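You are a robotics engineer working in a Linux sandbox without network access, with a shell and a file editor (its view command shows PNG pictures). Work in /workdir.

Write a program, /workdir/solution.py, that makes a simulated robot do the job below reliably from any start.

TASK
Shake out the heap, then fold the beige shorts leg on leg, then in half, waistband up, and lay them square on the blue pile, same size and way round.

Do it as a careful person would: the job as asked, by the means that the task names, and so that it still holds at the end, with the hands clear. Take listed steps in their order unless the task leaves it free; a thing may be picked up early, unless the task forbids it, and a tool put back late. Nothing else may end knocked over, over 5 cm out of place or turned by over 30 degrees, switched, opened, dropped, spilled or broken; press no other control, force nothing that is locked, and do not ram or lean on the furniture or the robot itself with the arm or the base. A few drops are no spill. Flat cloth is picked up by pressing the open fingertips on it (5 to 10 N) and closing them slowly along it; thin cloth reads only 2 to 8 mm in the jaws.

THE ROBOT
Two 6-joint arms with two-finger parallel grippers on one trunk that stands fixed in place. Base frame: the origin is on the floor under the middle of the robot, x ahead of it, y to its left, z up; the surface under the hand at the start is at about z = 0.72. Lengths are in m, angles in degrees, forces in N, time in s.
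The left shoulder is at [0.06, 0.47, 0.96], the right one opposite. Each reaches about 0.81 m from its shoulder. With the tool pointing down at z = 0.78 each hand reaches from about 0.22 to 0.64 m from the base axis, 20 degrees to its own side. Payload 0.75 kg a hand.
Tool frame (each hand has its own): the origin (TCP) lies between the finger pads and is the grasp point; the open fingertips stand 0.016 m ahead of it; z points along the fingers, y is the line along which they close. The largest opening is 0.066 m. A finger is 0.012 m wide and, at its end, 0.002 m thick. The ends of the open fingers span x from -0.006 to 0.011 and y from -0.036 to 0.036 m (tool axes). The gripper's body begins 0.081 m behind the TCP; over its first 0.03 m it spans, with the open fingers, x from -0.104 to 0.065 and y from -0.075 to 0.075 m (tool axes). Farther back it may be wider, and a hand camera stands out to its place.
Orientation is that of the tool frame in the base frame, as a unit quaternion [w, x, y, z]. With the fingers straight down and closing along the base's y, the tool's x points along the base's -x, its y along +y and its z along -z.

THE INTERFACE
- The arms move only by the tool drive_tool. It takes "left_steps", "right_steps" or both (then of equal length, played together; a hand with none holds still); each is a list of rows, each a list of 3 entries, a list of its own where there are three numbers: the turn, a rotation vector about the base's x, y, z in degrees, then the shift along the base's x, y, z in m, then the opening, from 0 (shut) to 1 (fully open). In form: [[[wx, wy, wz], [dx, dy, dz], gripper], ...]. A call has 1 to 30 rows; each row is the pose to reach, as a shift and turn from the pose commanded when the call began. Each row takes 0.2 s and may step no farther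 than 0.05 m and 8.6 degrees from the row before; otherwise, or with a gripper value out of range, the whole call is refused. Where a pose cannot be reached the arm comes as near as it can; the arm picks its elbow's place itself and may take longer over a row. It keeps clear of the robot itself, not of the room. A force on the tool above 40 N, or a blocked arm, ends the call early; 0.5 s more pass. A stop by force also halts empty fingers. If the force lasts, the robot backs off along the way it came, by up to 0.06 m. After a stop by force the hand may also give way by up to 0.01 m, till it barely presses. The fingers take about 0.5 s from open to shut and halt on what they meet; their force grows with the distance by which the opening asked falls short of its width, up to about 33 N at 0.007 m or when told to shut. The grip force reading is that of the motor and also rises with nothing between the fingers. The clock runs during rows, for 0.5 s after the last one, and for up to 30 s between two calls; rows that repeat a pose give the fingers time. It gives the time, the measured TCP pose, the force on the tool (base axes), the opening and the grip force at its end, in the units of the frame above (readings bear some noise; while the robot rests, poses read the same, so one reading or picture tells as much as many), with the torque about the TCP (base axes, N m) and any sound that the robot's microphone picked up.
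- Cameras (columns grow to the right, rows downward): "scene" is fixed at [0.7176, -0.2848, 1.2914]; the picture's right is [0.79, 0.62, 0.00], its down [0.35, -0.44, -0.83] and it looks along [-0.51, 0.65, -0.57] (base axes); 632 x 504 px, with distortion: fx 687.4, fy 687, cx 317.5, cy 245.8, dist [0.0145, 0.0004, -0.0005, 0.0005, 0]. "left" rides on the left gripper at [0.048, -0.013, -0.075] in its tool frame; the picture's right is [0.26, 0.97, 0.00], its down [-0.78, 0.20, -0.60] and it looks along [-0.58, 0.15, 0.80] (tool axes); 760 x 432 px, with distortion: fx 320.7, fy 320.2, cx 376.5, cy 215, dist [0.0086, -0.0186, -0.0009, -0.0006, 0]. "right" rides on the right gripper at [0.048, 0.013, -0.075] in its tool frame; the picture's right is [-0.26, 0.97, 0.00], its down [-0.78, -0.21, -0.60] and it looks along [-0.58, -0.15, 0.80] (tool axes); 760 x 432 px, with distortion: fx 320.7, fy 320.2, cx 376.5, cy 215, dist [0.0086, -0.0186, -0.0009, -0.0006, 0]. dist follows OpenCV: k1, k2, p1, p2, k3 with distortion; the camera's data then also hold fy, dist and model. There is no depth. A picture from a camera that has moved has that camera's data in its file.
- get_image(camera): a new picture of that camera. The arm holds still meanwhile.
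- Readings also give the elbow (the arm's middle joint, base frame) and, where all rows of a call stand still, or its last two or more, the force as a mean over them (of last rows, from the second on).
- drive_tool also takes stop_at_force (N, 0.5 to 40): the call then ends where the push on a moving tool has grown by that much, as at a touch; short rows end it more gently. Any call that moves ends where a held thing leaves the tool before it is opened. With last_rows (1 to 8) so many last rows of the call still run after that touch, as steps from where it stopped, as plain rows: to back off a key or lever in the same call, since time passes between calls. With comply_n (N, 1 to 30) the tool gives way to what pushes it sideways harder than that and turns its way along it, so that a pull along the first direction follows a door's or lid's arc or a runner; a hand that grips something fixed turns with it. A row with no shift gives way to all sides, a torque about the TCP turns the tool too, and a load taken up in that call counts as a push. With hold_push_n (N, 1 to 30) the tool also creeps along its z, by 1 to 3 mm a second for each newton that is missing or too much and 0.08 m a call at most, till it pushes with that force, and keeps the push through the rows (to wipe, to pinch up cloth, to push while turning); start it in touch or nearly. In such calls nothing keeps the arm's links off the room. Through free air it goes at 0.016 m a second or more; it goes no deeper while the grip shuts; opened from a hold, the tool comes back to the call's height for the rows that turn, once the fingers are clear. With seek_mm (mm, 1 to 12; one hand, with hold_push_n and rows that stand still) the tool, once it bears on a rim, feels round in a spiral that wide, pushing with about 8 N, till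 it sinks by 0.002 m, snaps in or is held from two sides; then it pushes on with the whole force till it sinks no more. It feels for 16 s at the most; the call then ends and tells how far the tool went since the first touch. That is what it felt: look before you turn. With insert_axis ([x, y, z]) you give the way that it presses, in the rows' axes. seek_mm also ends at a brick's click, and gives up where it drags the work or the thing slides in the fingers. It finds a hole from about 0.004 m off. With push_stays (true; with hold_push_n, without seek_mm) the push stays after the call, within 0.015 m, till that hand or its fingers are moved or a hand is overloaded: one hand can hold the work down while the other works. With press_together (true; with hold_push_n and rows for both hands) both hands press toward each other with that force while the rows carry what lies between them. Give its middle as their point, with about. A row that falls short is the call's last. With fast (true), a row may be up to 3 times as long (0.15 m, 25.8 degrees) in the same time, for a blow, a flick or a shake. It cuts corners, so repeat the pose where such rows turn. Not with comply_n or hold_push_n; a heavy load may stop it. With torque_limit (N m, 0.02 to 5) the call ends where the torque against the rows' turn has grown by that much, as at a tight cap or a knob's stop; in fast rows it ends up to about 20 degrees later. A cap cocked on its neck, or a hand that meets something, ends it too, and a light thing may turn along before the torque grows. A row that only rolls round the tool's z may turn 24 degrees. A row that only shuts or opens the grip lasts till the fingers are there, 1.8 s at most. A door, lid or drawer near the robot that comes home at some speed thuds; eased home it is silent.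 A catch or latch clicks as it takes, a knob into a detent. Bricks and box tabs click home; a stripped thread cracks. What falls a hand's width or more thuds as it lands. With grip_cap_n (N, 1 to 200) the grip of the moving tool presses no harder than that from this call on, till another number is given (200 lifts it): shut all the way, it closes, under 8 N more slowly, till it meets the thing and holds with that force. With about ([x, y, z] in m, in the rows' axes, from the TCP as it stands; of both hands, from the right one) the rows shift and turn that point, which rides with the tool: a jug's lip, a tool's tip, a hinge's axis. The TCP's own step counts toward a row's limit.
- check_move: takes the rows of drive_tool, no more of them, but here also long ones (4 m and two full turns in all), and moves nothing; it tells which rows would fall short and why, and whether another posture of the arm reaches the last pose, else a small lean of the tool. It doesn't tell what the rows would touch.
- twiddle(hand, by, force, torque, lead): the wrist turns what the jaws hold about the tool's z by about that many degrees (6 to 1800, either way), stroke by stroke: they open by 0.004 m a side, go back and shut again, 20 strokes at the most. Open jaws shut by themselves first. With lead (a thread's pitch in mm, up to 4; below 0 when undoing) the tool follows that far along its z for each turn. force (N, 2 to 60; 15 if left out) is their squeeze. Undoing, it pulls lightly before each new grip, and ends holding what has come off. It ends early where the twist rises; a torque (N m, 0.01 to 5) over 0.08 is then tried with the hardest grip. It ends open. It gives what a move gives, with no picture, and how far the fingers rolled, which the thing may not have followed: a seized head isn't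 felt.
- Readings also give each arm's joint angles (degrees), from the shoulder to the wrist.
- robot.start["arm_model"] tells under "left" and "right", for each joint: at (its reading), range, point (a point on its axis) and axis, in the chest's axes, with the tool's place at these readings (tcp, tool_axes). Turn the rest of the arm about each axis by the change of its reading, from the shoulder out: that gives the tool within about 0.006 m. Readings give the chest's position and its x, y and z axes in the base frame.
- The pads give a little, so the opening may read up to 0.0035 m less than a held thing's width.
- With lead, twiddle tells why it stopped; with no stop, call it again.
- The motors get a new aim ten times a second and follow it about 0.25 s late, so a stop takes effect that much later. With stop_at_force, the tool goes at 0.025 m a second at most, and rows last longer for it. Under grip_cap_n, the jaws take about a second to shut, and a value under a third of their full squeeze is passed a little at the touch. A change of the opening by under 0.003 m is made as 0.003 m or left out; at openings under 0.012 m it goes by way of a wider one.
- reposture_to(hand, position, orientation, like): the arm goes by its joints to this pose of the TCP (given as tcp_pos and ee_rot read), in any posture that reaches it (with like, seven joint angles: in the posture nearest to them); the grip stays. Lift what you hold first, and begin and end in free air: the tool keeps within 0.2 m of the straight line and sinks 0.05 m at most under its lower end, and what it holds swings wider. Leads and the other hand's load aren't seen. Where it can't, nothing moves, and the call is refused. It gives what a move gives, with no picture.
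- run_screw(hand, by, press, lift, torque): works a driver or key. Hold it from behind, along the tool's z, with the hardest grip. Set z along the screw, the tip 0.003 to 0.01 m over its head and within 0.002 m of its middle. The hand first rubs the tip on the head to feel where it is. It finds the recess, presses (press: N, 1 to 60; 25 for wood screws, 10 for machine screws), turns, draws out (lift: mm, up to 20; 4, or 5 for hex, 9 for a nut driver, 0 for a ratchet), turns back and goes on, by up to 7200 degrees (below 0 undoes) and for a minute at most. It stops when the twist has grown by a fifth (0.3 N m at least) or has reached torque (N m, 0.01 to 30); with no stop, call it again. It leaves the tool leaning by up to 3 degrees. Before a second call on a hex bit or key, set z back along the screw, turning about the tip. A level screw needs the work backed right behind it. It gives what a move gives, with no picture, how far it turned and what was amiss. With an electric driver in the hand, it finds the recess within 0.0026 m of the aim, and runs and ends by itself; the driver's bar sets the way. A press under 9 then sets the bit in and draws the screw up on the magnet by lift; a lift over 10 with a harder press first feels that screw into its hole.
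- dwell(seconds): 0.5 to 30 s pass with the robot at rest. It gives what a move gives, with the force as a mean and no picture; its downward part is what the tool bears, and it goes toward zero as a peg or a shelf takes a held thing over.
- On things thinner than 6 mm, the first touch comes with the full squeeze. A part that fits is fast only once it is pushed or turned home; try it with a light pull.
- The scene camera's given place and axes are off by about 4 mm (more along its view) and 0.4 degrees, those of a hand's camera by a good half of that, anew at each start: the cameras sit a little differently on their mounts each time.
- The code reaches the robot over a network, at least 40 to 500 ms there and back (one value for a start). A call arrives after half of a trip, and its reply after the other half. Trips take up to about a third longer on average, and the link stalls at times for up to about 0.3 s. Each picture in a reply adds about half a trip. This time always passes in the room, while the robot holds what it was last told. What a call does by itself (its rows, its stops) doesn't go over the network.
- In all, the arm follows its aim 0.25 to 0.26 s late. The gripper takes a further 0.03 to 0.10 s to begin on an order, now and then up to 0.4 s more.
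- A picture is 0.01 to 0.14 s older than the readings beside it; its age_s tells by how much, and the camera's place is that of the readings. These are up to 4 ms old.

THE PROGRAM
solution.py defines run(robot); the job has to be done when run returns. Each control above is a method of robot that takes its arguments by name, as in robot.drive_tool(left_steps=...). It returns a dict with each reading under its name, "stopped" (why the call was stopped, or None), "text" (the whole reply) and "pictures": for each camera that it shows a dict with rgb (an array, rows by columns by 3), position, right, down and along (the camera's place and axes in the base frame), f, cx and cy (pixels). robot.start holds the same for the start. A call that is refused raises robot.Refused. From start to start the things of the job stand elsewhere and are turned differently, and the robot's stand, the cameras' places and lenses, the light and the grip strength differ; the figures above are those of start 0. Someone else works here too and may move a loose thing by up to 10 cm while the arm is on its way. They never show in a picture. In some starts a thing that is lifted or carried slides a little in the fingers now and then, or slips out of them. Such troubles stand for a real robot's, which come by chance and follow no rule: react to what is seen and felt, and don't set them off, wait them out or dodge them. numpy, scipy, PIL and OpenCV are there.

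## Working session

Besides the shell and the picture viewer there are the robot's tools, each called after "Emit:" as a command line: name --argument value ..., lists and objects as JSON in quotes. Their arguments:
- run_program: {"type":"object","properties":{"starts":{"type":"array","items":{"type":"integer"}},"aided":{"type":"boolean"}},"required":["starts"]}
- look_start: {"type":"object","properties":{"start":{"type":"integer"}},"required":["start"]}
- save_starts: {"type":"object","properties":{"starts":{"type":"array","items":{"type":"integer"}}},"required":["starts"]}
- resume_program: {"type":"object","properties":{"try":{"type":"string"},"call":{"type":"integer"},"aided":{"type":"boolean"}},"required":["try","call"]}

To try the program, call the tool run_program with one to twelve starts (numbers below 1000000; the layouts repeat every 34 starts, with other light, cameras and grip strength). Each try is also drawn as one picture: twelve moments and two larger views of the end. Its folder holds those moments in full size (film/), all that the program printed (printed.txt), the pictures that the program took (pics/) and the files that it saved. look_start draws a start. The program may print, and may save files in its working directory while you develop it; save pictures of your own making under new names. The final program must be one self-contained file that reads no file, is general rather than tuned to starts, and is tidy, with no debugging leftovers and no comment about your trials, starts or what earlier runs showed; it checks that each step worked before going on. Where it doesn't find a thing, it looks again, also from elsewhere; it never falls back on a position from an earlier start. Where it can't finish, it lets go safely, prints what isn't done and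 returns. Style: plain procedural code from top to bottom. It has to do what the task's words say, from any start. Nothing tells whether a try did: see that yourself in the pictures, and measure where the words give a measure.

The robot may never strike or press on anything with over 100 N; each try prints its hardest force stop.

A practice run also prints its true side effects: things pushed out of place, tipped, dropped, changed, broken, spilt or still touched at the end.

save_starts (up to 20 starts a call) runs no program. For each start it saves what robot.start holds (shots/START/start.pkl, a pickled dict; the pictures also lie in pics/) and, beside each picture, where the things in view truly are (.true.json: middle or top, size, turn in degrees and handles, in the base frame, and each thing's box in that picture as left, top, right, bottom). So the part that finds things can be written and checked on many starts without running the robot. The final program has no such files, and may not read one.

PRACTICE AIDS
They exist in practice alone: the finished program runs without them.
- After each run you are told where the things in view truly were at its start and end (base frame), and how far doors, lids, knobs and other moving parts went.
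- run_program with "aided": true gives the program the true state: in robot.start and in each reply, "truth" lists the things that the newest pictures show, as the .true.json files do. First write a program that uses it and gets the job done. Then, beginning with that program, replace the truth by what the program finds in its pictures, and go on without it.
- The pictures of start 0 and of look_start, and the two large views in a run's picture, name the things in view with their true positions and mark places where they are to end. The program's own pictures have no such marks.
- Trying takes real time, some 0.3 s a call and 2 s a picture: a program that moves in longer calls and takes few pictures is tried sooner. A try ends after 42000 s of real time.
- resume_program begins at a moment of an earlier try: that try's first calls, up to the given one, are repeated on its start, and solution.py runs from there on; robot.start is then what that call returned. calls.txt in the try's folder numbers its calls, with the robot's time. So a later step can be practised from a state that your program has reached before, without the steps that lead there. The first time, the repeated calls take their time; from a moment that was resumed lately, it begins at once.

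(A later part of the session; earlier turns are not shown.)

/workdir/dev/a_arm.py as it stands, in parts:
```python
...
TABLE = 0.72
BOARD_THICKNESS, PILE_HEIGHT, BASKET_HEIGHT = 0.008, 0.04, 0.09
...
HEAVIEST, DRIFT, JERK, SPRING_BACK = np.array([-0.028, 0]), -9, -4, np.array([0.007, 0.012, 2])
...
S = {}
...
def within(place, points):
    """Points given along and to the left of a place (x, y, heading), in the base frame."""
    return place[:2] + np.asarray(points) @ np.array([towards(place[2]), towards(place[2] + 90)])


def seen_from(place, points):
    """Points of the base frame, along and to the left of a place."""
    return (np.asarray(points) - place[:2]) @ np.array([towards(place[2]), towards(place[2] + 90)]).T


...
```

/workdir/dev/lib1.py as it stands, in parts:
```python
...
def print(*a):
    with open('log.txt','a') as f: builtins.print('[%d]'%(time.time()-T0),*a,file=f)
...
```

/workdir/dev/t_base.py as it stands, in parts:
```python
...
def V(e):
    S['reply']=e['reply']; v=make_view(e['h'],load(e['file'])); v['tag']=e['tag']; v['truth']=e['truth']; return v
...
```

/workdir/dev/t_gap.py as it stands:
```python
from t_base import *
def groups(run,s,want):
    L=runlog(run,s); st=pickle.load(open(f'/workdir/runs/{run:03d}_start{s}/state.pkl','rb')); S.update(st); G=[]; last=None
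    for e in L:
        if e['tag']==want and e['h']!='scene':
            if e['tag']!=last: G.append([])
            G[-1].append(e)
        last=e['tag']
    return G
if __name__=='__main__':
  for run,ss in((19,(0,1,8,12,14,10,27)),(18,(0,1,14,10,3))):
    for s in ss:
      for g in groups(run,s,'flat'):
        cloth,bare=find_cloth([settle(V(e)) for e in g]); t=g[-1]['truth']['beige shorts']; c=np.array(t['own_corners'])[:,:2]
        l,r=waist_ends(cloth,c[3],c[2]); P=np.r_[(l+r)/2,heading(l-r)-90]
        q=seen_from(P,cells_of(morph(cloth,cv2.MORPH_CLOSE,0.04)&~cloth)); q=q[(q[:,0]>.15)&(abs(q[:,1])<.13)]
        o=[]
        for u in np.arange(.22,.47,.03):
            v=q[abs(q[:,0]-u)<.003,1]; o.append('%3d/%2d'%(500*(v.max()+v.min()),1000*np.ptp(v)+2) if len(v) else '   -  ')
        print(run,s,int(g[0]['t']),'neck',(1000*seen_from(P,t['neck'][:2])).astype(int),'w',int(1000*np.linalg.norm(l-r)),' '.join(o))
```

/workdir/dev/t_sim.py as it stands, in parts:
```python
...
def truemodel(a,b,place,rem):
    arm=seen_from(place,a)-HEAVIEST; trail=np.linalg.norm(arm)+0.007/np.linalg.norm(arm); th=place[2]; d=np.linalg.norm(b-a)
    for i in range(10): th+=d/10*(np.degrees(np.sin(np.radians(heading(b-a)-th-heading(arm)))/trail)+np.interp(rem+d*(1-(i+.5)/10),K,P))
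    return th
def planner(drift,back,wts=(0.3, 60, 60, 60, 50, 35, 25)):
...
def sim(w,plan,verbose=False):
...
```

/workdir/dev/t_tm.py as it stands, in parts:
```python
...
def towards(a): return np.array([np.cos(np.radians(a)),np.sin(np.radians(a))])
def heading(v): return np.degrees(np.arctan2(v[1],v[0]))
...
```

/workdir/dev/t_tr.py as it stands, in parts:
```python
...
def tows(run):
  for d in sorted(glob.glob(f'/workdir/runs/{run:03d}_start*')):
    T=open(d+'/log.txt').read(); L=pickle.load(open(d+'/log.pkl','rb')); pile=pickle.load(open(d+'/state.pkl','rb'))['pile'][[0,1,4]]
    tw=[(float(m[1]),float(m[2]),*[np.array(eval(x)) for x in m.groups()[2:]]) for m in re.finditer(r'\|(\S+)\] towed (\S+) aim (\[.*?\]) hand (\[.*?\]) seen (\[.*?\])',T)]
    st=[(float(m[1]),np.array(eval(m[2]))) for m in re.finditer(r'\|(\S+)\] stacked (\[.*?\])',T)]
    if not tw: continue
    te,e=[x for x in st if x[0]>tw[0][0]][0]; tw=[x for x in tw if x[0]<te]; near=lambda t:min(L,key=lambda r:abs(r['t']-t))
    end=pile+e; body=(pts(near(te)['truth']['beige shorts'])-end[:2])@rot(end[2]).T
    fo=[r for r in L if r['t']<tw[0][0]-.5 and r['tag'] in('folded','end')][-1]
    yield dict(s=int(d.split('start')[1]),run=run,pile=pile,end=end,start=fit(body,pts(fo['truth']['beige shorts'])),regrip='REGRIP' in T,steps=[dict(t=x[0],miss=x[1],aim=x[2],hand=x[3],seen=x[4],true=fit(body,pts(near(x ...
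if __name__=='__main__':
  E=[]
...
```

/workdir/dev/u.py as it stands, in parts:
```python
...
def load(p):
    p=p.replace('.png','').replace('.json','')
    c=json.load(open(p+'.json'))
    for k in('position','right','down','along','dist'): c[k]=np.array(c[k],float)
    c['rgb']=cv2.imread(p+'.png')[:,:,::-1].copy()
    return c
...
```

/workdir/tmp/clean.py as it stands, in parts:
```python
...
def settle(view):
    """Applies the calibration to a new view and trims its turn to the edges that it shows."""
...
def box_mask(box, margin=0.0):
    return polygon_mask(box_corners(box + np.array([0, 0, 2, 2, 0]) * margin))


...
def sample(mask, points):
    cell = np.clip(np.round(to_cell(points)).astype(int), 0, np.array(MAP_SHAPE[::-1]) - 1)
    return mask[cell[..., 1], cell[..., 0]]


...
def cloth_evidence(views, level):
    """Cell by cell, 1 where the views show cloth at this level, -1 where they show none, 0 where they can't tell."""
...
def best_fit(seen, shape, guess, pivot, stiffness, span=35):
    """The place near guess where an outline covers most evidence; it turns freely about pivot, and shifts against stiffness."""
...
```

View /workdir/tmp/a.png

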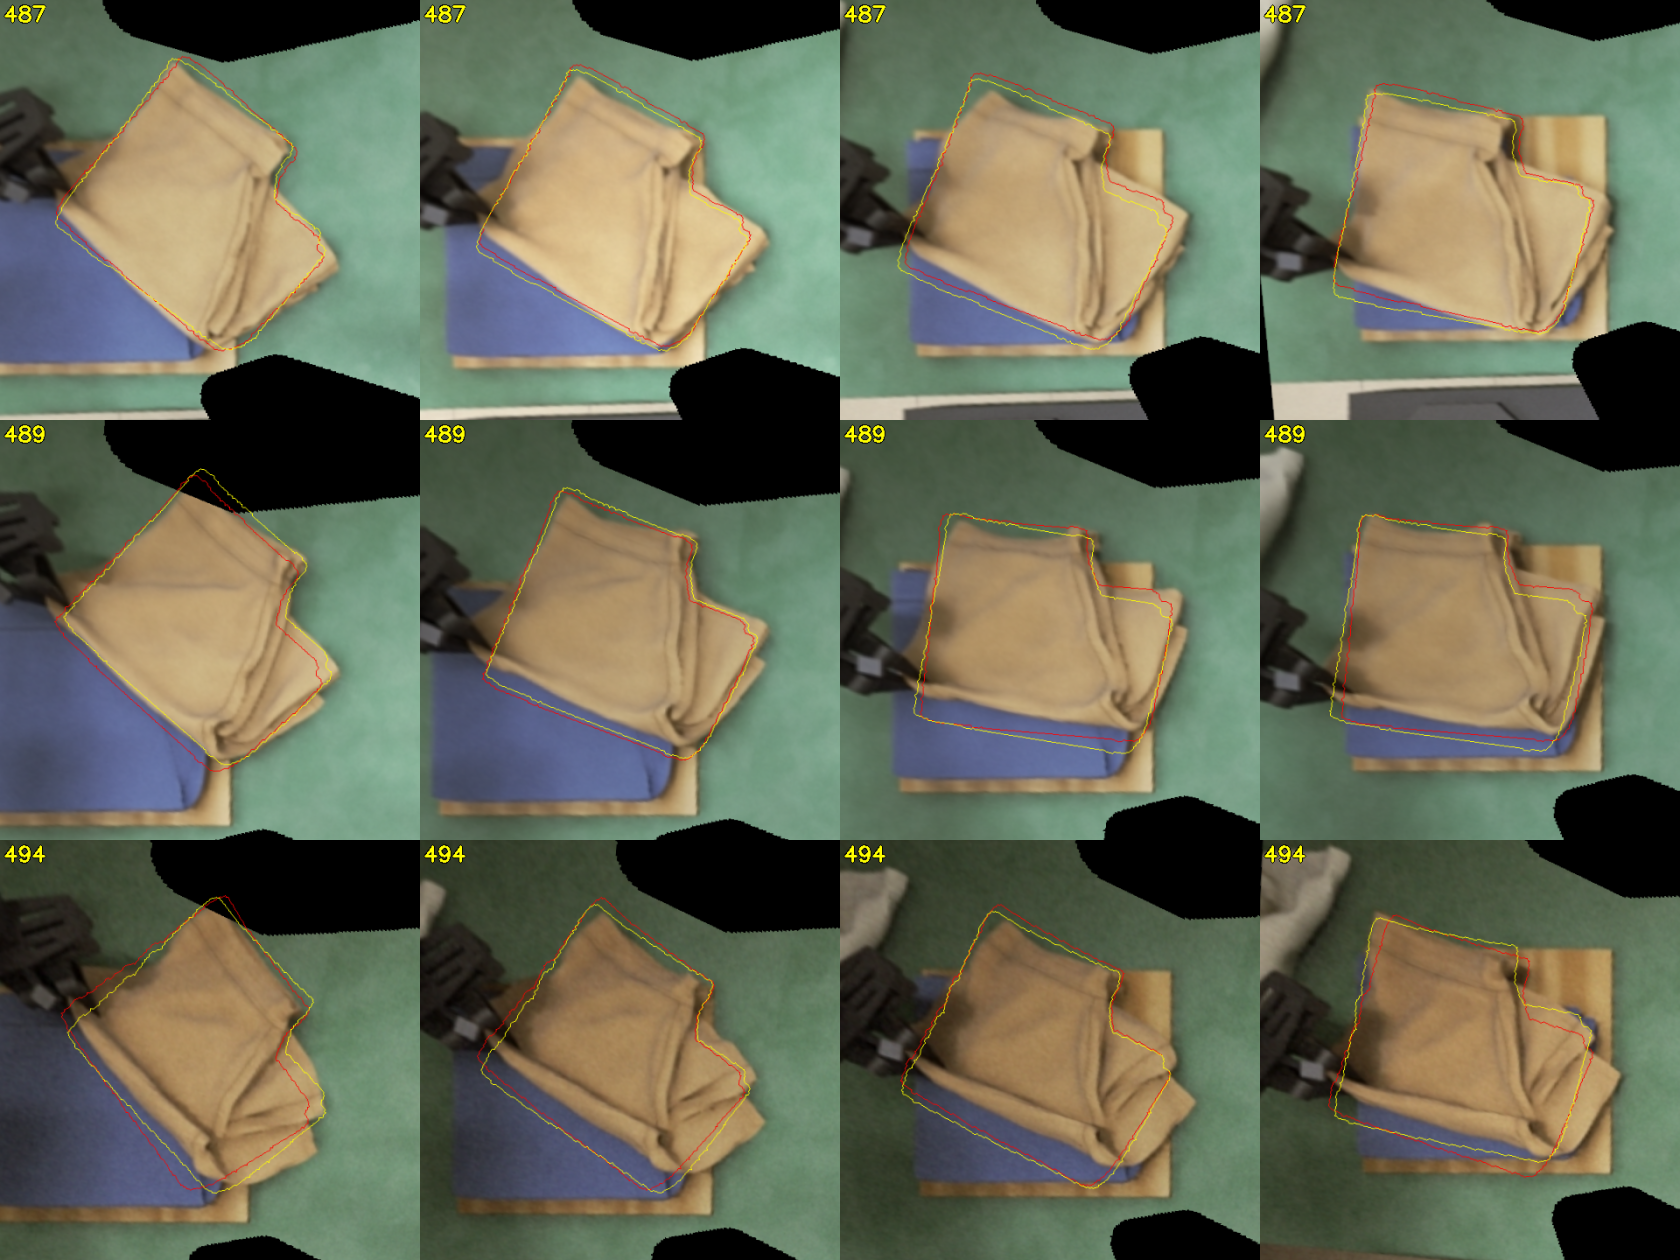

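```bash
cd /workdir/dev; cat > t_tk.py <<'EOF'
from t_end import *
import t_tr
from multiprocessing import Pool
def variant(seen,guess,pivot,v):
    seen=seen.copy(); shape=S['shape'].copy()
    if v[0]=='old': seen[box_mask(np.r_[within(guess, (-0.17, 0)), 0.2, 0.5, guess[2]])] = 0
    else:
        shape[:,0]=np.maximum(shape[:,0],shape[:,0].min()+v[1]+v[2]*shape[:,1])
        if v[0]=='noright': seen[box_mask(np.r_[within(guess, (0.05, -0.2)), 0.22, 0.22, guess[2]])] = 0
    return best_fit(seen,shape,guess,pivot,v[3])
VS=[('old',0,0,4),('cut',0.012,0,4),('cut',0.02,0,4),('cut',0.028,0,4),('cut',0.02,0.04,4),('cut',0.02,0,1),('noright',0.02,0,4),('noright',0.02,0.04,4)]
def one(w):
    G=groups(w['run'],w['s'],'carry')[0]; out=[]
    ev=[]
    for e in G[:len(w['steps'])]: ev.append(settle(V(e)))
    T=open(f"/workdir/runs/{w['run']:03d}_start{w['s']}/log.txt").read()
    place=np.array(eval(re.findall(r'(?:folded|stacked) (\[.*?\])',T[:T.index('towed')])[-1]))
    g0=np.array(eval(re.findall(r'towed .*grip (\[.*?\])',T)[0]))
    for v,x in zip(ev,w['steps']):
        hand=np.r_[x['hand'][:2],x['aim'][2]]; guess=np.r_[within(hand,-g0),hand[2]]
        on=sample(box_mask(S['pile']), within(guess, 0.7 * S['shape'])).mean(); seen=cloth_evidence([v],TABLE+.012+PILE_HEIGHT*on)
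        out.append([(lambda p:np.r_[seen_from(x['true'],p[:2])*1000,p[2]-x['true'][2]])(variant(seen,guess,hand[:2],va)) for va in VS])
    return out
import re
if __name__=='__main__':
    W=[w for r in (47,49) for w in t_tr.tows(r) if w['s']!=448]
    R=np.array(Pool(6).map(one,W)); pickle.dump(R,open('/workdir/tmp/tk.pkl','wb')); np.set_printoptions(precision=1)
    for i,v in enumerate(VS):
        print(v); 
        for k,n in enumerate('xyt'): print('  ',n,'mean',R[:,1:,i,k].mean(0),'sd',R[:,1:,i,k].std(0))
EOF
nproc; time python3 t_tk.py
```

```text
2multiprocessing.pool.RemoteTraceback: 
"""
Traceback (most recent call last):
  File "/workdir/dev/t_tk.py", line 17, in one
    place=np.array(eval(re.findall(r'(?:folded|stacked) (\[.*?\])',T[:T.index('towed')])[-1]))
                   ~~~~^^^^^^^^^^^^^^^^^^^^^^^^^^^^^^^^^^^^^^^^^^^^^^^^^^^^^^^^^^^^^^^^^^^^^^
  File "<string>", line 1
    [[0.449, -0.036, 0.721]
    ^
SyntaxError: '[' was never closed
"""

The above exception was the direct cause of the following exception:

Traceback (most recent call last):
  File "/workdir/dev/t_tk.py", line 27, in <module>
    R=np.array(Pool(6).map(one,W)); pickle.dump(R,open('/workdir/tmp/tk.pkl','wb')); np.set_printoptions(precision=1)
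               ~~~~~~~~~~~^^^^^^^
  File "<string>", line 1
    [[0.449, -0.036, 0.721]
    ^
SyntaxError: '[' was never closed

real	0m16.543s
user	0m30.255s
sys	0m0.560s
```

```bash
cd /workdir/dev; sed -i '/place=np.array(eval(re.findall/d' t_tk.py; sed -i "s/    for v,x in zip(ev,w\['steps'\]):/    if not w['regrip']: g0=np.array(eval(re.findall(r'folded .*grip (\\\\[.*?\\\\])',T)[-1]))\n&/; s/Pool(6)/Pool(2)/" t_tk.py; grep -n g0 t_tk.py; time python3 t_tk.py
```

```text
17:    g0=np.array(eval(re.findall(r'towed .*grip (\[.*?\])',T)[0]))
18:    if not w['regrip']: g0=np.array(eval(re.findall(r'folded .*grip (\[.*?\])',T)[-1]))
20:        hand=np.r_[x['hand'][:2],x['aim'][2]]; guess=np.r_[within(hand,-g0),hand[2]]
('old', 0, 0, 4)
   x mean [ 7.8  7.  -1.5 -9.6 -5.7  1.9] sd [3.9 4.9 5.1 4.9 5.3 4.7]
   y mean [-6.2 -3.9 -1.4  3.8  7.5  7.4] sd [6.7 5.4 3.9 3.6 2.8 2.1]
   t mean [ 1.6  0.1 -1.5 -3.5 -1.   0.3] sd [3.2 3.2 2.5 2.6 2.8 2.6]
('cut', 0.012, 0, 4)
   x mean [ 4.2  2.4  1.8  0.9 -1.3  0.8] sd [4.3 5.  5.4 6.  6.2 5.4]
   y mean [-6.4 -3.1 -0.2  4.4  7.1  6.5] sd [7.  5.4 3.8 4.4 3.  2.3]
   t mean [ 1.2 -0.2 -1.4 -1.5 -0.4 -0.4] sd [2.5 2.4 2.2 2.5 2.1 2. ]
('cut', 0.02, 0, 4)
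   x mean [ 2.3 -1.4 -2.3 -4.1 -6.  -2.9] sd [4.5 4.8 5.4 6.1 5.7 5.3]
   y mean [-6.9 -3.9 -0.1  4.4  7.2  6.2] sd [7.3 5.4 3.9 4.1 3.2 1.9]
   t mean [ 0.7 -0.7 -1.7 -2.4 -1.3 -0.9] sd [2.6 2.3 2.4 2.3 2.  2.1]
('cut', 0.028, 0, 4)
   x mean [  1.7  -4.2  -6.6  -8.9 -10.9  -7.3] sd [4.9 4.6 5.5 5.7 5.6 5.4]
   y mean [-7.2 -4.   0.1  4.1  6.9  6.1] sd [6.9 5.4 4.2 4.  3.4 1.9]
   t mean [ 0.3 -1.2 -2.3 -3.1 -2.3 -1.7] sd [2.6 2.3 2.2 2.2 2.2 2.2]
('cut', 0.02, 0.04, 4)
   x mean [ 2.8 -0.9 -2.3 -3.8 -5.6 -3.1] sd [4.4 4.8 5.4 5.8 5.6 5.1]
   y mean [-6.4 -3.5 -0.2  4.7  7.4  6.6] sd [7.1 5.3 4.  4.3 3.1 2.2]
   t mean [ 0.9 -0.3 -1.1 -1.5 -0.7 -0.6] sd [2.6 2.3 2.4 2.4 2.1 2. ]
('cut', 0.02, 0, 1)
   x mean [ 0.8 -2.1 -3.2 -4.9 -6.3 -3.1] sd [4.6 5.  6.1 6.3 6.2 5.6]
   y mean [-7.5 -4.9 -1.1  4.9  6.6  5.1] sd [7.7 6.4 4.9 5.3 3.6 2.5]
   t mean [ 1.8  0.7 -0.9 -1.6 -0.8 -0.4] sd [3.  2.7 2.4 2.  1.9 2.1]
('noright', 0.02, 0, 4)
   x mean [ 0.4 -3.  -3.7 -4.2 -6.7 -4.8] sd [5.5 5.8 6.2 6.2 6.2 5.9]
   y mean [-5.9 -1.6  3.2  6.1  7.6  8. ] sd [6.7 4.8 4.  4.1 3.1 2.2]
   t mean [-0.5 -1.9 -2.6 -2.4 -1.7 -1.8] sd [2.  2.1 2.2 2.4 2.  2.1]
('noright', 0.02, 0.04, 4)
   x mean [ 1.2 -2.7 -3.6 -3.7 -6.2 -4.5] sd [5.7 6.1 6.  6.  6.  5.4]
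   y mean [-6.  -1.5  3.5  6.7  7.7  8.1] sd [6.7 4.8 4.2 4.4 3.3 2.1]
   t mean [-0.  -1.5 -2.  -1.4 -0.9 -1.2] sd [2.2 2.2 2.2 2.4 2.  1.9]
real	1m17.812s
user	2m21.909s
sys	0m0.231s
```

```bash
cd /workdir/dev; cat > t_sim2.py <<'EOF'
from t_sim import *
from multiprocessing import Pool
R=pickle.load(open('/workdir/tmp/tk.pkl','rb'))
for w,r in zip(W,R):
    for x,e in zip(w['steps'],0.6*r[:,1]+0.4*r[:,2]): x['seen']=np.r_[within(x['true'],e[:2]/1000),x['true'][2]+e[2]]
D={'old':lambda r:r*0-9,'new':lambda r:np.interp(r,(0.13,0.2),(-68,8)),'true':lambda r:np.interp(r,K,P),'mid':lambda r:np.interp(r,(0.1,0.2),(-75,0)),'const':lambda r:r*0-50,'early':lambda r:np.interp(r,(0.03,0.08,0.13,0.2),(-40,-90,-90,0))}
def go(c):
    E=np.array([sim(w,planner(D[c[0]],np.array(c[1]),*c[2:])) for w in W]); return f'{c} mean {E.mean(0).round(1)} sd {E.std(0).round(1)} {E.min(0).round()} {E.max(0).round()} corner sd {(E[:,0]+2.5*E[:,2]).std():.1f}'
if __name__=='__main__':
    C=[('old',[0.007,0.012,2])]+[(k,[0.0,0.008,1]) for k in D if k!='old']+[('mid',[0.0,0.008,1],(1,120,120,120,100,70,50)),('mid',[0.0,0.008,1],(0.3,60,50,40,30,20,15))]
    for s in Pool(2).map(go,C): print(s)
EOF
time python3 t_sim2.py
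```

```text
('old', [0.007, 0.012, 2]) mean [-5.1 -4.8 -1.2] sd [7.4 3.5 2.6] [-29.  -9. -10.] [7. 4. 3.] corner sd 12.7
('new', [0.0, 0.008, 1]) mean [1.8 0.2 1.5] sd [7.  2.9 2.5] [-19.  -5.  -7.] [17.  7.  5.] corner sd 11.5
('true', [0.0, 0.008, 1]) mean [2.6 1.3 1.6] sd [7.1 2.8 2.7] [-19.  -4.  -7.] [18.  7.  5.] corner sd 11.9
('mid', [0.0, 0.008, 1]) mean [2.7 1.1 1.9] sd [6.9 2.9 2.6] [-18.  -5.  -7.] [18.  7.  5.] corner sd 11.4
('const', [0.0, 0.008, 1]) mean [-0.2 -1.8  0.9] sd [7.2 2.9 2.5] [-23.  -9.  -8.] [15.  5.  4.] corner sd 11.8
('early', [0.0, 0.008, 1]) mean [1.6 0.  1.1] sd [6.9 3.  2.4] [-19.  -6.  -7.] [18.  7.  4.] corner sd 11.0
('mid', [0.0, 0.008, 1], (1, 120, 120, 120, 100, 70, 50)) mean [2.5 0.5 2.1] sd [6.7 3.  2.5] [-17.  -5.  -6.] [19.  6.  5.] corner sd 10.9
('mid', [0.0, 0.008, 1], (0.3, 60, 50, 40, 30, 20, 15)) mean [2.6 0.7 1.7] sd [7.  3.1 2.6] [-19.  -7.  -7.] [18.  9.  5.] corner sd 11.6
real	0m15.619s
user	0m30.536s
sys	0m0.076s
```

```bash
cd /workdir/dev; cat > t_sim3.py <<'EOF'
from t_sim2 import *
for w in W:
    if w['s'] in (494,487,476,461,449,497,447):
        p=planner(D['early'],np.array([0,0.008,1]))
        def q(*a):
            t,x=p(*a); print('    seen',np.round(a[1][2]-a[2][2]),'L',x[0].round(3),x[1:].round(),'endhead',np.round(t[-1,2]-a[2][2],1)); return t,x
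        sim(w,q,True)
EOF
python3 t_sim3.py
```

```text
    seen -24.0 L 0.393 [-53. -28.  37.  60.  53.  22.] endhead 0.8
    seen -49.0 L 0.322 [-9. 31. 60. 60. 60. 22.] endhead 0.8
    seen -42.0 L 0.223 [47. 60. 60. 60. 60. 20.] endhead 0.8
    seen -24.0 L 0.146 [56. 60. 60. 60. 50. 18.] endhead 0.7
    seen -10.0 L 0.084 [60. 60. 60. 60. 13. -4.] endhead 1.3
    seen -0.0 L 0.031 [18. 27. 25. 15.  6.  2.] endhead 1.0
447 [-55 -45 -26 -11  -1   0] [ 49  90 142 162 177 140] [18.  1.  0.] 417 381
    seen -75.0 L 0.47 [-34.  27.  60.  60.  60.  32.] endhead 0.9
    seen -72.0 L 0.359 [30. 60. 60. 60. 53. 17.] endhead 0.9
    seen -43.0 L 0.255 [58. 60. 60. 60. 26.  7.] endhead 0.9
    seen -20.0 L 0.168 [43. 60. 60. 41. 18.  5.] endhead 0.9
    seen -3.0 L 0.103 [ 60.  60.  57.  -8. -18.  -7.] endhead 1.2
    seen 6.0 L 0.04 [ -2. -12. -23. -21. -11.  -4.] endhead 1.4
449 [-70 -41 -17   1   9   4] [ 53 118 158 175 180 125] [5. 2. 4.] 478 426
    seen -53.0 L 0.389 [-17.  12.  53.  60.  49.  19.] endhead 0.9
    seen -62.0 L 0.313 [15. 58. 60. 60. 57. 19.] endhead 0.9
    seen -48.0 L 0.224 [53. 60. 60. 60. 60. 37.] endhead 0.6
    seen -31.0 L 0.151 [46. 60. 60. 60. 60. 56.] endhead -0.2
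    seen -18.0 L 0.079 [60. 60. 60. 60. 60. 51.] endhead -0.7
    seen -8.0 L 0.034 [59. 60. 60. 60. 51. 19.] endhead -1.0
461 [-62 -43 -26 -16  -5  -1] [ 68 110 142 155 171 172] [ 4. -6. -1.] 413 394
    seen -74.0 L 0.376 [-5. 53. 60. 60. 60. 30.] endhead 0.8
    seen -68.0 L 0.307 [41. 60. 60. 60. 60. 49.] endhead 0.7
    seen -48.0 L 0.22 [54. 60. 60. 60. 60. 59.] endhead 0.4
    seen -31.0 L 0.148 [60. 60. 60. 60. 60. 60.] endhead -0.8
    seen -18.0 L 0.078 [60. 60. 60. 60. 60. 51.] endhead -0.5
    seen -6.0 L 0.03 [60. 60. 60. 60. 53. 16.] endhead -0.1
476 [-69 -48 -30 -13  -6  -1] [ 66 109 135 153 166 170] [-0.  4. -1.] 399 377
    seen -46.0 L 0.363 [-15.  12.  49.  60.  44.  17.] endhead 0.9
    seen -52.0 L 0.292 [16. 50. 60. 60. 49. 18.] endhead 0.8
    seen -43.0 L 0.211 [36. 60. 60. 60. 60. 42.] endhead 0.5
    seen -32.0 L 0.143 [59. 60. 60. 60. 60. 60.] endhead -1.8
    seen -20.0 L 0.079 [60. 60. 60. 60. 60. 60.] endhead -1.9
    seen -7.0 L 0.03 [60. 60. 60. 60. 45. 15.] endhead -0.5
487 [-56 -43 -28 -16  -8  -2] [ 66 103 129 148 161 164] [ 2. -0. -2.] 390 366
    seen -81.0 L 0.4 [-13.  54.  60.  60.  60.  38.] endhead 0.8
    seen -71.0 L 0.315 [43. 60. 60. 60. 60. 30.] endhead 0.8
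    seen -49.0 L 0.229 [49. 60. 60. 60. 60. 37.] endhead 0.6
    seen -31.0 L 0.155 [45. 60. 60. 60. 60. 49.] endhead 0.0
    seen -19.0 L 0.084 [60. 60. 60. 60. 60. 47.] endhead -0.5
    seen -8.0 L 0.036 [60. 60. 60. 60. 48. 16.] endhead -0.3
494 [-78 -55 -37 -25 -14  -7] [ 55 108 132 148 165 169] [-19.   4.  -7.] 419 400
    seen -63.0 L 0.438 [-16.  13.  54.  60.  50.  19.] endhead 0.9
    seen -66.0 L 0.348 [22. 53. 60. 60. 47. 16.] endhead 0.9
    seen -42.0 L 0.248 [54. 60. 60. 60. 27.  7.] endhead 0.9
    seen -19.0 L 0.162 [52. 60. 60. 41. 15.  3.] endhead 1.0
    seen -1.0 L 0.106 [ 60.  60.  60.  14. -60. -22.] endhead 1.4
    seen 9.0 L 0.04 [-20. -38. -44. -32. -15.  -5.] endhead 1.4
497 [-67 -42 -18  -1   8   0] [ 64 111 151 171 182 107] [ 9. -5. -0.] 471 421
```

```bash
cd /workdir/dev; cat > t_sim4.py <<'EOF'
from t_sim2 import *
import re
def path(lead, place, pile, back, drift, most, jerk, wts, stretch):
    grip, goal = seen_from(place, lead), pile + back - [0.00045 * pile[2], 0, 0]
    arm = grip - HEAVIEST
    trail = np.linalg.norm(arm) + 0.007 / np.linalg.norm(arm)
    def follow(x):
        points, turns = [lead], [place[2] + jerk * min(x[0] / 0.2, 1)]
        for steer,dr in zip(np.interp(np.linspace(0, 5, 20), range(6), x[1:]),drift(np.linspace(x[0],0,20))):
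            points.append(points[-1] + x[0] / 20 * towards(turns[-1] + heading(arm) + steer))
            turns.append(turns[-1] + x[0] / 20 * (np.degrees(towards(steer)[1] / trail) + dr))
        last = np.r_[within(np.r_[points[-1], turns[-1]], -grip), turns[-1]]
        return np.c_[points, turns], (last - goal) * [1, 1, 0.003]
    length = np.linalg.norm((goal - place)[:2]) + 0.01
    best = least_squares(lambda x: np.r_[follow(x)[1] / 0.003, x / wts], np.r_[length, np.zeros(6)],
                         bounds=([0] + [-60] * 6, [stretch * length + 0.05] + [most] * 6), x_scale=[0.1] + [20] * 6, max_nfev=30)
    return follow(best.x)[0], best.x
for w in W:
    T=open(f"/workdir/runs/{w['run']:03d}_start{w['s']}/log.txt").read(); T=T[:T.index('towed')]
    m=re.findall(r'folded (\[[^\[]*?\]) grip (\[.*?\])',T)[-1]; pl=np.array(eval(m[0])); hand=within(pl,np.array(eval(m[1])))
    if w['regrip']: pl=w['pile']+np.array(eval(re.findall(r'stacked (\[.*?\])',T)[-1])); hand=within(pl,(-0.115,0.115))
    w['steps'].insert(0,dict(hand=hand,seen=pl,true=w['start']))
def sim(w,back,drift,mosts,wts=(0.3,60,60,60,50,35,25),stretch=1.7,verbose=False):
    S_=w['steps']; d=[np.linalg.norm(b['hand'][:2]-a['hand'][:2]) for a,b in zip(S_,S_[1:])]
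    true,hand=S_[0]['true'].copy(),S_[0]['hand'][:2].copy(); out=[]; dirs=[]; L=0; far=0
    for i,rows in enumerate((5,5,6,7,9,13,20)):
        a,b=S_[i],S_[i+1]; seen=true+a['seen']-a['true']
        track,x=path(hand,seen,w['pile'],np.array(back),D[drift],mosts[i],-4*(i==0),wts,stretch); new=track[rows,:2]
        res=b['true'][2]-truemodel(a['hand'][:2],b['hand'][:2],a['true'],sum(d[i+1:]))
        th=truemodel(hand,new,true,x[0]*(1-rows/20))+res; g=seen_from(b['true'],b['hand'][:2]); dirs.append(heading(new-hand)-(th+true[2])/2); L+=np.linalg.norm(new-hand)
        hand=new; true=np.r_[within(np.r_[hand,th],-g),th]; out.append(th-w['pile'][2]); far=max(far,within(true,[(0.139,0.158),(0.139,-0.05),(0.06,-0.158)])[:,0].max())
    e=np.r_[seen_from(w['pile'],true[:2])*1000,true[2]-w['pile'][2],L*1000,far*1000]
    if verbose: print(w['s'],np.round(out).astype(int),np.round(np.array(dirs)%360).astype(int),np.round(e).astype(int))
    return e
def go(c):
    E=np.array([sim(w,*c) for w in W]); return f'{c}\n     mean {E.mean(0).round(1).tolist()} sd {E.std(0).round(1)[:3]} {E.min(0).round()[:3]} {E.max(0).round().tolist()} corner sd {(E[:,0]+2.5*E[:,2]).std():.1f}'
if __name__=='__main__':
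    b=[0,0.008,1]
    C=[([0.007,0.012,2],'old',[60]*7),(b,'early',[60]*7),(b,'early',[50,50,55,60,65,65,65]),(b,'early',[50,50,55,60,65,65,65],(0.3,60,60,60,50,35,25),2.2),(b,'early',[45,48,54,60,66,66,66],(0.3,60,60,60,50,35,25),2.2),(b,'mid',[52,52,56,62,68,70,70],(0.3,60,60,60,50,35,25),2.2),(b,'mid',[60,60,65,70,75,75,75],(0.3,60,60,60,50,35,25),2.2),(b,'const',[52,52,56,62,68,70,70],(0.3,60,60,60,50,35,25),2.2)]
    for s in Pool(2).map(go,C): print(s)
EOF
time python3 t_sim4.py
```

```text
([0.007, 0.012, 2], 'old', [60, 60, 60, 60, 60, 60, 60])
     mean [-5.2, -4.7, -1.2, 522.8, 728.4] sd [7.5 3.5 2.6] [-29.  -9. -10.] [7.0, 4.0, 3.0, 602.0, 822.0] corner sd 12.9
([0, 0.008, 1], 'early', [60, 60, 60, 60, 60, 60, 60])
     mean [1.7, -0.0, 1.2, 573.7, 748.7] sd [6.7 2.9 2.3] [-18.  -6.  -7.] [17.0, 6.0, 5.0, 661.0, 844.0] corner sd 10.4
([0, 0.008, 1], 'early', [50, 50, 55, 60, 65, 65, 65])
     mean [1.2, -0.3, 1.0, 560.0, 740.8] sd [7.1 2.9 2.4] [-21.  -7.  -8.] [17.0, 5.0, 4.0, 625.0, 814.0] corner sd 11.4
([0, 0.008, 1], 'early', [50, 50, 55, 60, 65, 65, 65], (0.3, 60, 60, 60, 50, 35, 25), 2.2)
     mean [1.2, -0.3, 1.0, 560.0, 740.8] sd [7.1 2.9 2.4] [-21.  -7.  -8.] [17.0, 5.0, 4.0, 625.0, 814.0] corner sd 11.4
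([0, 0.008, 1], 'early', [45, 48, 54, 60, 66, 66, 66], (0.3, 60, 60, 60, 50, 35, 25), 2.2)
     mean [0.6, -0.3, 0.8, 550.4, 736.3] sd [8.1 2.9 2.7] [-26.  -7.  -9.] [17.0, 5.0, 4.0, 605.0, 804.0] corner sd 13.2
([0, 0.008, 1], 'mid', [52, 52, 56, 62, 68, 70, 70], (0.3, 60, 60, 60, 50, 35, 25), 2.2)
     mean [2.8, 0.8, 1.9, 565.1, 744.3] sd [6.9 2.8 2.4] [-18.  -6.  -6.] [18.0, 7.0, 5.0, 635.0, 824.0] corner sd 10.9
([0, 0.008, 1], 'mid', [60, 60, 65, 70, 75, 75, 75], (0.3, 60, 60, 60, 50, 35, 25), 2.2)
     mean [3.5, 1.4, 2.2, 576.8, 751.2] sd [6.6 2.9 2.3] [-15.  -5.  -6.] [19.0, 8.0, 6.0, 666.0, 849.0] corner sd 10.0
([0, 0.008, 1], 'const', [52, 52, 56, 62, 68, 70, 70], (0.3, 60, 60, 60, 50, 35, 25), 2.2)
     mean [-1.2, -2.5, 0.6, 549.7, 735.6] sd [7.9 2.4 2.5] [-26.  -8.  -8.] [15.0, 2.0, 4.0, 598.0, 802.0] corner sd 12.5
real	0m17.978s
user	0m35.276s
sys	0m0.068s
```

```bash
cd /workdir/dev; python3 - <<'EOF'
s=open('t_sim4.py').read()
s=s.replace("def sim(w,back,drift,mosts,wts=(0.3,60,60,60,50,35,25),stretch=1.7,verbose=False):","def sim(w,back,drift,res_,dirn=(1,0),mosts=[60]*7,wts=(0.3,60,60,60,50,35,25),stretch=1.7,verbose=False):")
s=s.replace("w['pile'],np.array(back),D[drift]","w['pile'],np.array(back)+np.r_[res_[i]*within(w['pile']*[0,0,1],dirn),0],D[drift]")
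s=s[:s.index("    C=[")]+"""    C=[(b,'early',[0]*7),(b,'early',[.015,.015,.015,.01,.005,0,0]),(b,'early',[.03,.03,.02,.01,0,0,0]),(b,'early',[.03,.03,.03,.02,.01,0,0]),(b,'early',[.02,.02,.02,.012,.005,0,0],(1,-1.4)),(b,'mid',[.02,.02,.02,.01,0,0,0]),(b,'mid',[.02,.02,.02,.01,0,0,0],(1,0),[66]*7),(b,'const',[.03,.03,.02,.01,0,0,0])]
    for s in Pool(2).map(go,C): print(s)
"""
open('t_sim5.py','w').write(s)
EOF
python3 t_sim5.py
```

```text
([0, 0.008, 1], 'early', [0, 0, 0, 0, 0, 0, 0])
     mean [1.7, -0.0, 1.2, 573.7, 748.7] sd [6.7 2.9 2.3] [-18.  -6.  -7.] [17.0, 6.0, 5.0, 661.0, 844.0] corner sd 10.4
([0, 0.008, 1], 'early', [0.015, 0.015, 0.015, 0.01, 0.005, 0, 0])
     mean [3.6, 2.8, 2.0, 610.4, 762.6] sd [7.  2.9 2.2] [-13.  -4.  -6.] [22.0, 9.0, 5.0, 704.0, 862.0] corner sd 9.9
([0, 0.008, 1], 'early', [0.03, 0.03, 0.02, 0.01, 0, 0, 0])
     mean [3.9, 4.1, 2.4, 640.3, 772.1] sd [7.1 3.5 2.3] [-13.  -3.  -6.] [23.0, 13.0, 5.0, 737.0, 874.0] corner sd 10.1
([0, 0.008, 1], 'early', [0.03, 0.03, 0.03, 0.02, 0.01, 0, 0])
     mean [5.6, 8.1, 3.1, 653.3, 776.9] sd [7.7 3.8 2. ] [-9.  3. -4.] [26.0, 17.0, 6.0, 753.0, 880.0] corner sd 9.9
([0, 0.008, 1], 'early', [0.02, 0.02, 0.02, 0.012, 0.005, 0, 0], (1, -1.4))
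     mean [2.2, 0.0, 1.3, 601.7, 761.5] sd [6.3 3.  2.2] [-15.  -6.  -6.] [17.0, 6.0, 4.0, 698.0, 864.0] corner sd 9.3
([0, 0.008, 1], 'mid', [0.02, 0.02, 0.02, 0.01, 0, 0, 0])
     mean [5.4, 5.0, 3.2, 622.2, 767.6] sd [6.9 3.1 2.2] [-11.  -2.  -5.] [24.0, 11.0, 6.0, 717.0, 868.0] corner sd 10.1
([0, 0.008, 1], 'mid', [0.02, 0.02, 0.02, 0.01, 0, 0, 0], (1, 0), [66, 66, 66, 66, 66, 66, 66])
     mean [4.9, 3.9, 3.1, 627.6, 770.9] sd [6.4 3.  2.3] [-12.  -4.  -5.] [20.0, 10.0, 6.0, 715.0, 868.0] corner sd 9.6
([0, 0.008, 1], 'const', [0.03, 0.03, 0.02, 0.01, 0, 0, 0])
     mean [2.9, 2.8, 1.9, 645.5, 771.0] sd [6.9 3.  2.1] [-14.  -4.  -6.] [21.0, 8.0, 5.0, 713.0, 854.0] corner sd 10.0
```

```bash
cd /workdir; cat dev/t_db.py | head -30; python3 dev/t_db.py 49; python3 dev/t_db.py 47 | tail -4; python3 dev/t_end.py 49 all 4 420 doubled >/dev/null 2>&1
```

```text
import re,glob,numpy as np,sys
for run in map(int,sys.argv[1].split(',')):
  for d in sorted(glob.glob(f'/workdir/runs/{run:03d}_start*')):
    T=open(d+'/log.txt').read()
    for m in re.finditer(r'doubled (\[.*?\]) (\[\[.*?\]\]) true (\[\[.*?\]\])',T):
        q=np.array(eval(m[3]))*1000; pre=T[:m.start()]; 
        w=re.findall(r'hung (?:left|right).* w (\S+)',pre)[-2:]; fl=re.findall(r'\] flat .* (\S+) (\S+)\n',pre)[-1]; ins=re.findall(r'inseams (.*)',pre)[-1]; sp=re.findall(r'span (\S+) (\S+)\n',pre)[-1]; pl=re.findall(r'place (.*)',pre)[-1]
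        print(run,d.split('start')[1].rjust(3),'Hlow-Hup %4d %4d  Wlow-Wup %4d %4d'%(*(q[1]-q[0]),*(q[2]-q[3])),'Hup',q[0].round(),'flat',*fl,'span',*sp,pl.replace(' ',''),'h',ins.split('] ')[1].split()[0]); break
49 476 Hlow-Hup   -8  -29  Wlow-Wup   -6    4 Hup [216. 266.] flat 0.381 0.906 span 0.414 0.384 [0.57,0.12,103.0] h 0.132
49 477 Hlow-Hup  -13  -10  Wlow-Wup  -13   -4 Hup [233. 243.] flat 0.381 0.98 span 0.406 0.388 [0.57,0.12,103.0] h 0.132
49 484 Hlow-Hup  -10  -47  Wlow-Wup   -2  -11 Hup [219. 260.] flat 0.362 0.933 span 0.415 0.385 [0.58,0.1,103.0] h 0.132
49 487 Hlow-Hup   31  -21  Wlow-Wup  -12    8 Hup [191. 293.] flat 0.38 0.902 span 0.414 0.381 [0.57,0.11,103.0] h 0.132
49 489 Hlow-Hup    9   10  Wlow-Wup    3   -4 Hup [219. 263.] flat 0.372 0.959 span 0.41 0.398 [0.59,0.1,100.0] h 0.132
49 490 Hlow-Hup   19   -8  Wlow-Wup    9  -20 Hup [211. 278.] flat 0.382 0.975 span 0.42 0.405 [0.57,0.11,100.0] h 0.132
49 491 Hlow-Hup   14  -24  Wlow-Wup   15    2 Hup [206. 281.] flat 0.379 0.965 span 0.412 0.394 [0.57,0.11,103.0] h 0.132
49 492 Hlow-Hup    7   -2  Wlow-Wup    6   -4 Hup [217. 267.] flat 0.371 0.974 span 0.415 0.398 [0.59,0.1,100.0] h 0.132
49 494 Hlow-Hup    4  -48  Wlow-Wup    0  -41 Hup [224. 259.] flat 0.374 0.955 span 0.401 0.383 [0.58,0.1,103.0] h 0.132
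49 496 Hlow-Hup  -12  -28  Wlow-Wup  -15   -7 Hup [232. 278.] flat 0.367 0.928 span 0.393 0.383 [0.57,0.1,100.0] h 0.132
49 497 Hlow-Hup    5  -18  Wlow-Wup    5  -10 Hup [209. 265.] flat 0.379 0.9 span 0.407 0.388 [0.56,0.1,97.0] h 0.132
49 505 Hlow-Hup  -14   -7  Wlow-Wup  -10  -23 Hup [219. 280.] flat 0.381 0.965 span 0.401 0.386 [0.57,0.1,103.0] h 0.132
47 454 Hlow-Hup  -11   26  Wlow-Wup   -7   10 Hup [209. 240.] flat 0.379 0.976 span 0.408 0.387 [0.58,0.07,103.0] h 0.132
47 459 Hlow-Hup   17   -1  Wlow-Wup    1   13 Hup [194. 282.] flat 0.374 0.958 span 0.404 0.388 [0.57,0.06,106.0] h 0.132
47 461 Hlow-Hup   13  -14  Wlow-Wup    4    5 Hup [202. 275.] flat 0.386 0.971 span 0.421 0.393 [0.57,0.11,100.0] h 0.132
47 464 Hlow-Hup   16  -31  Wlow-Wup    7   13 Hup [197. 281.] flat 0.384 0.967 span 0.418 0.395 [0.58,0.07,103.0] h 0.165
```

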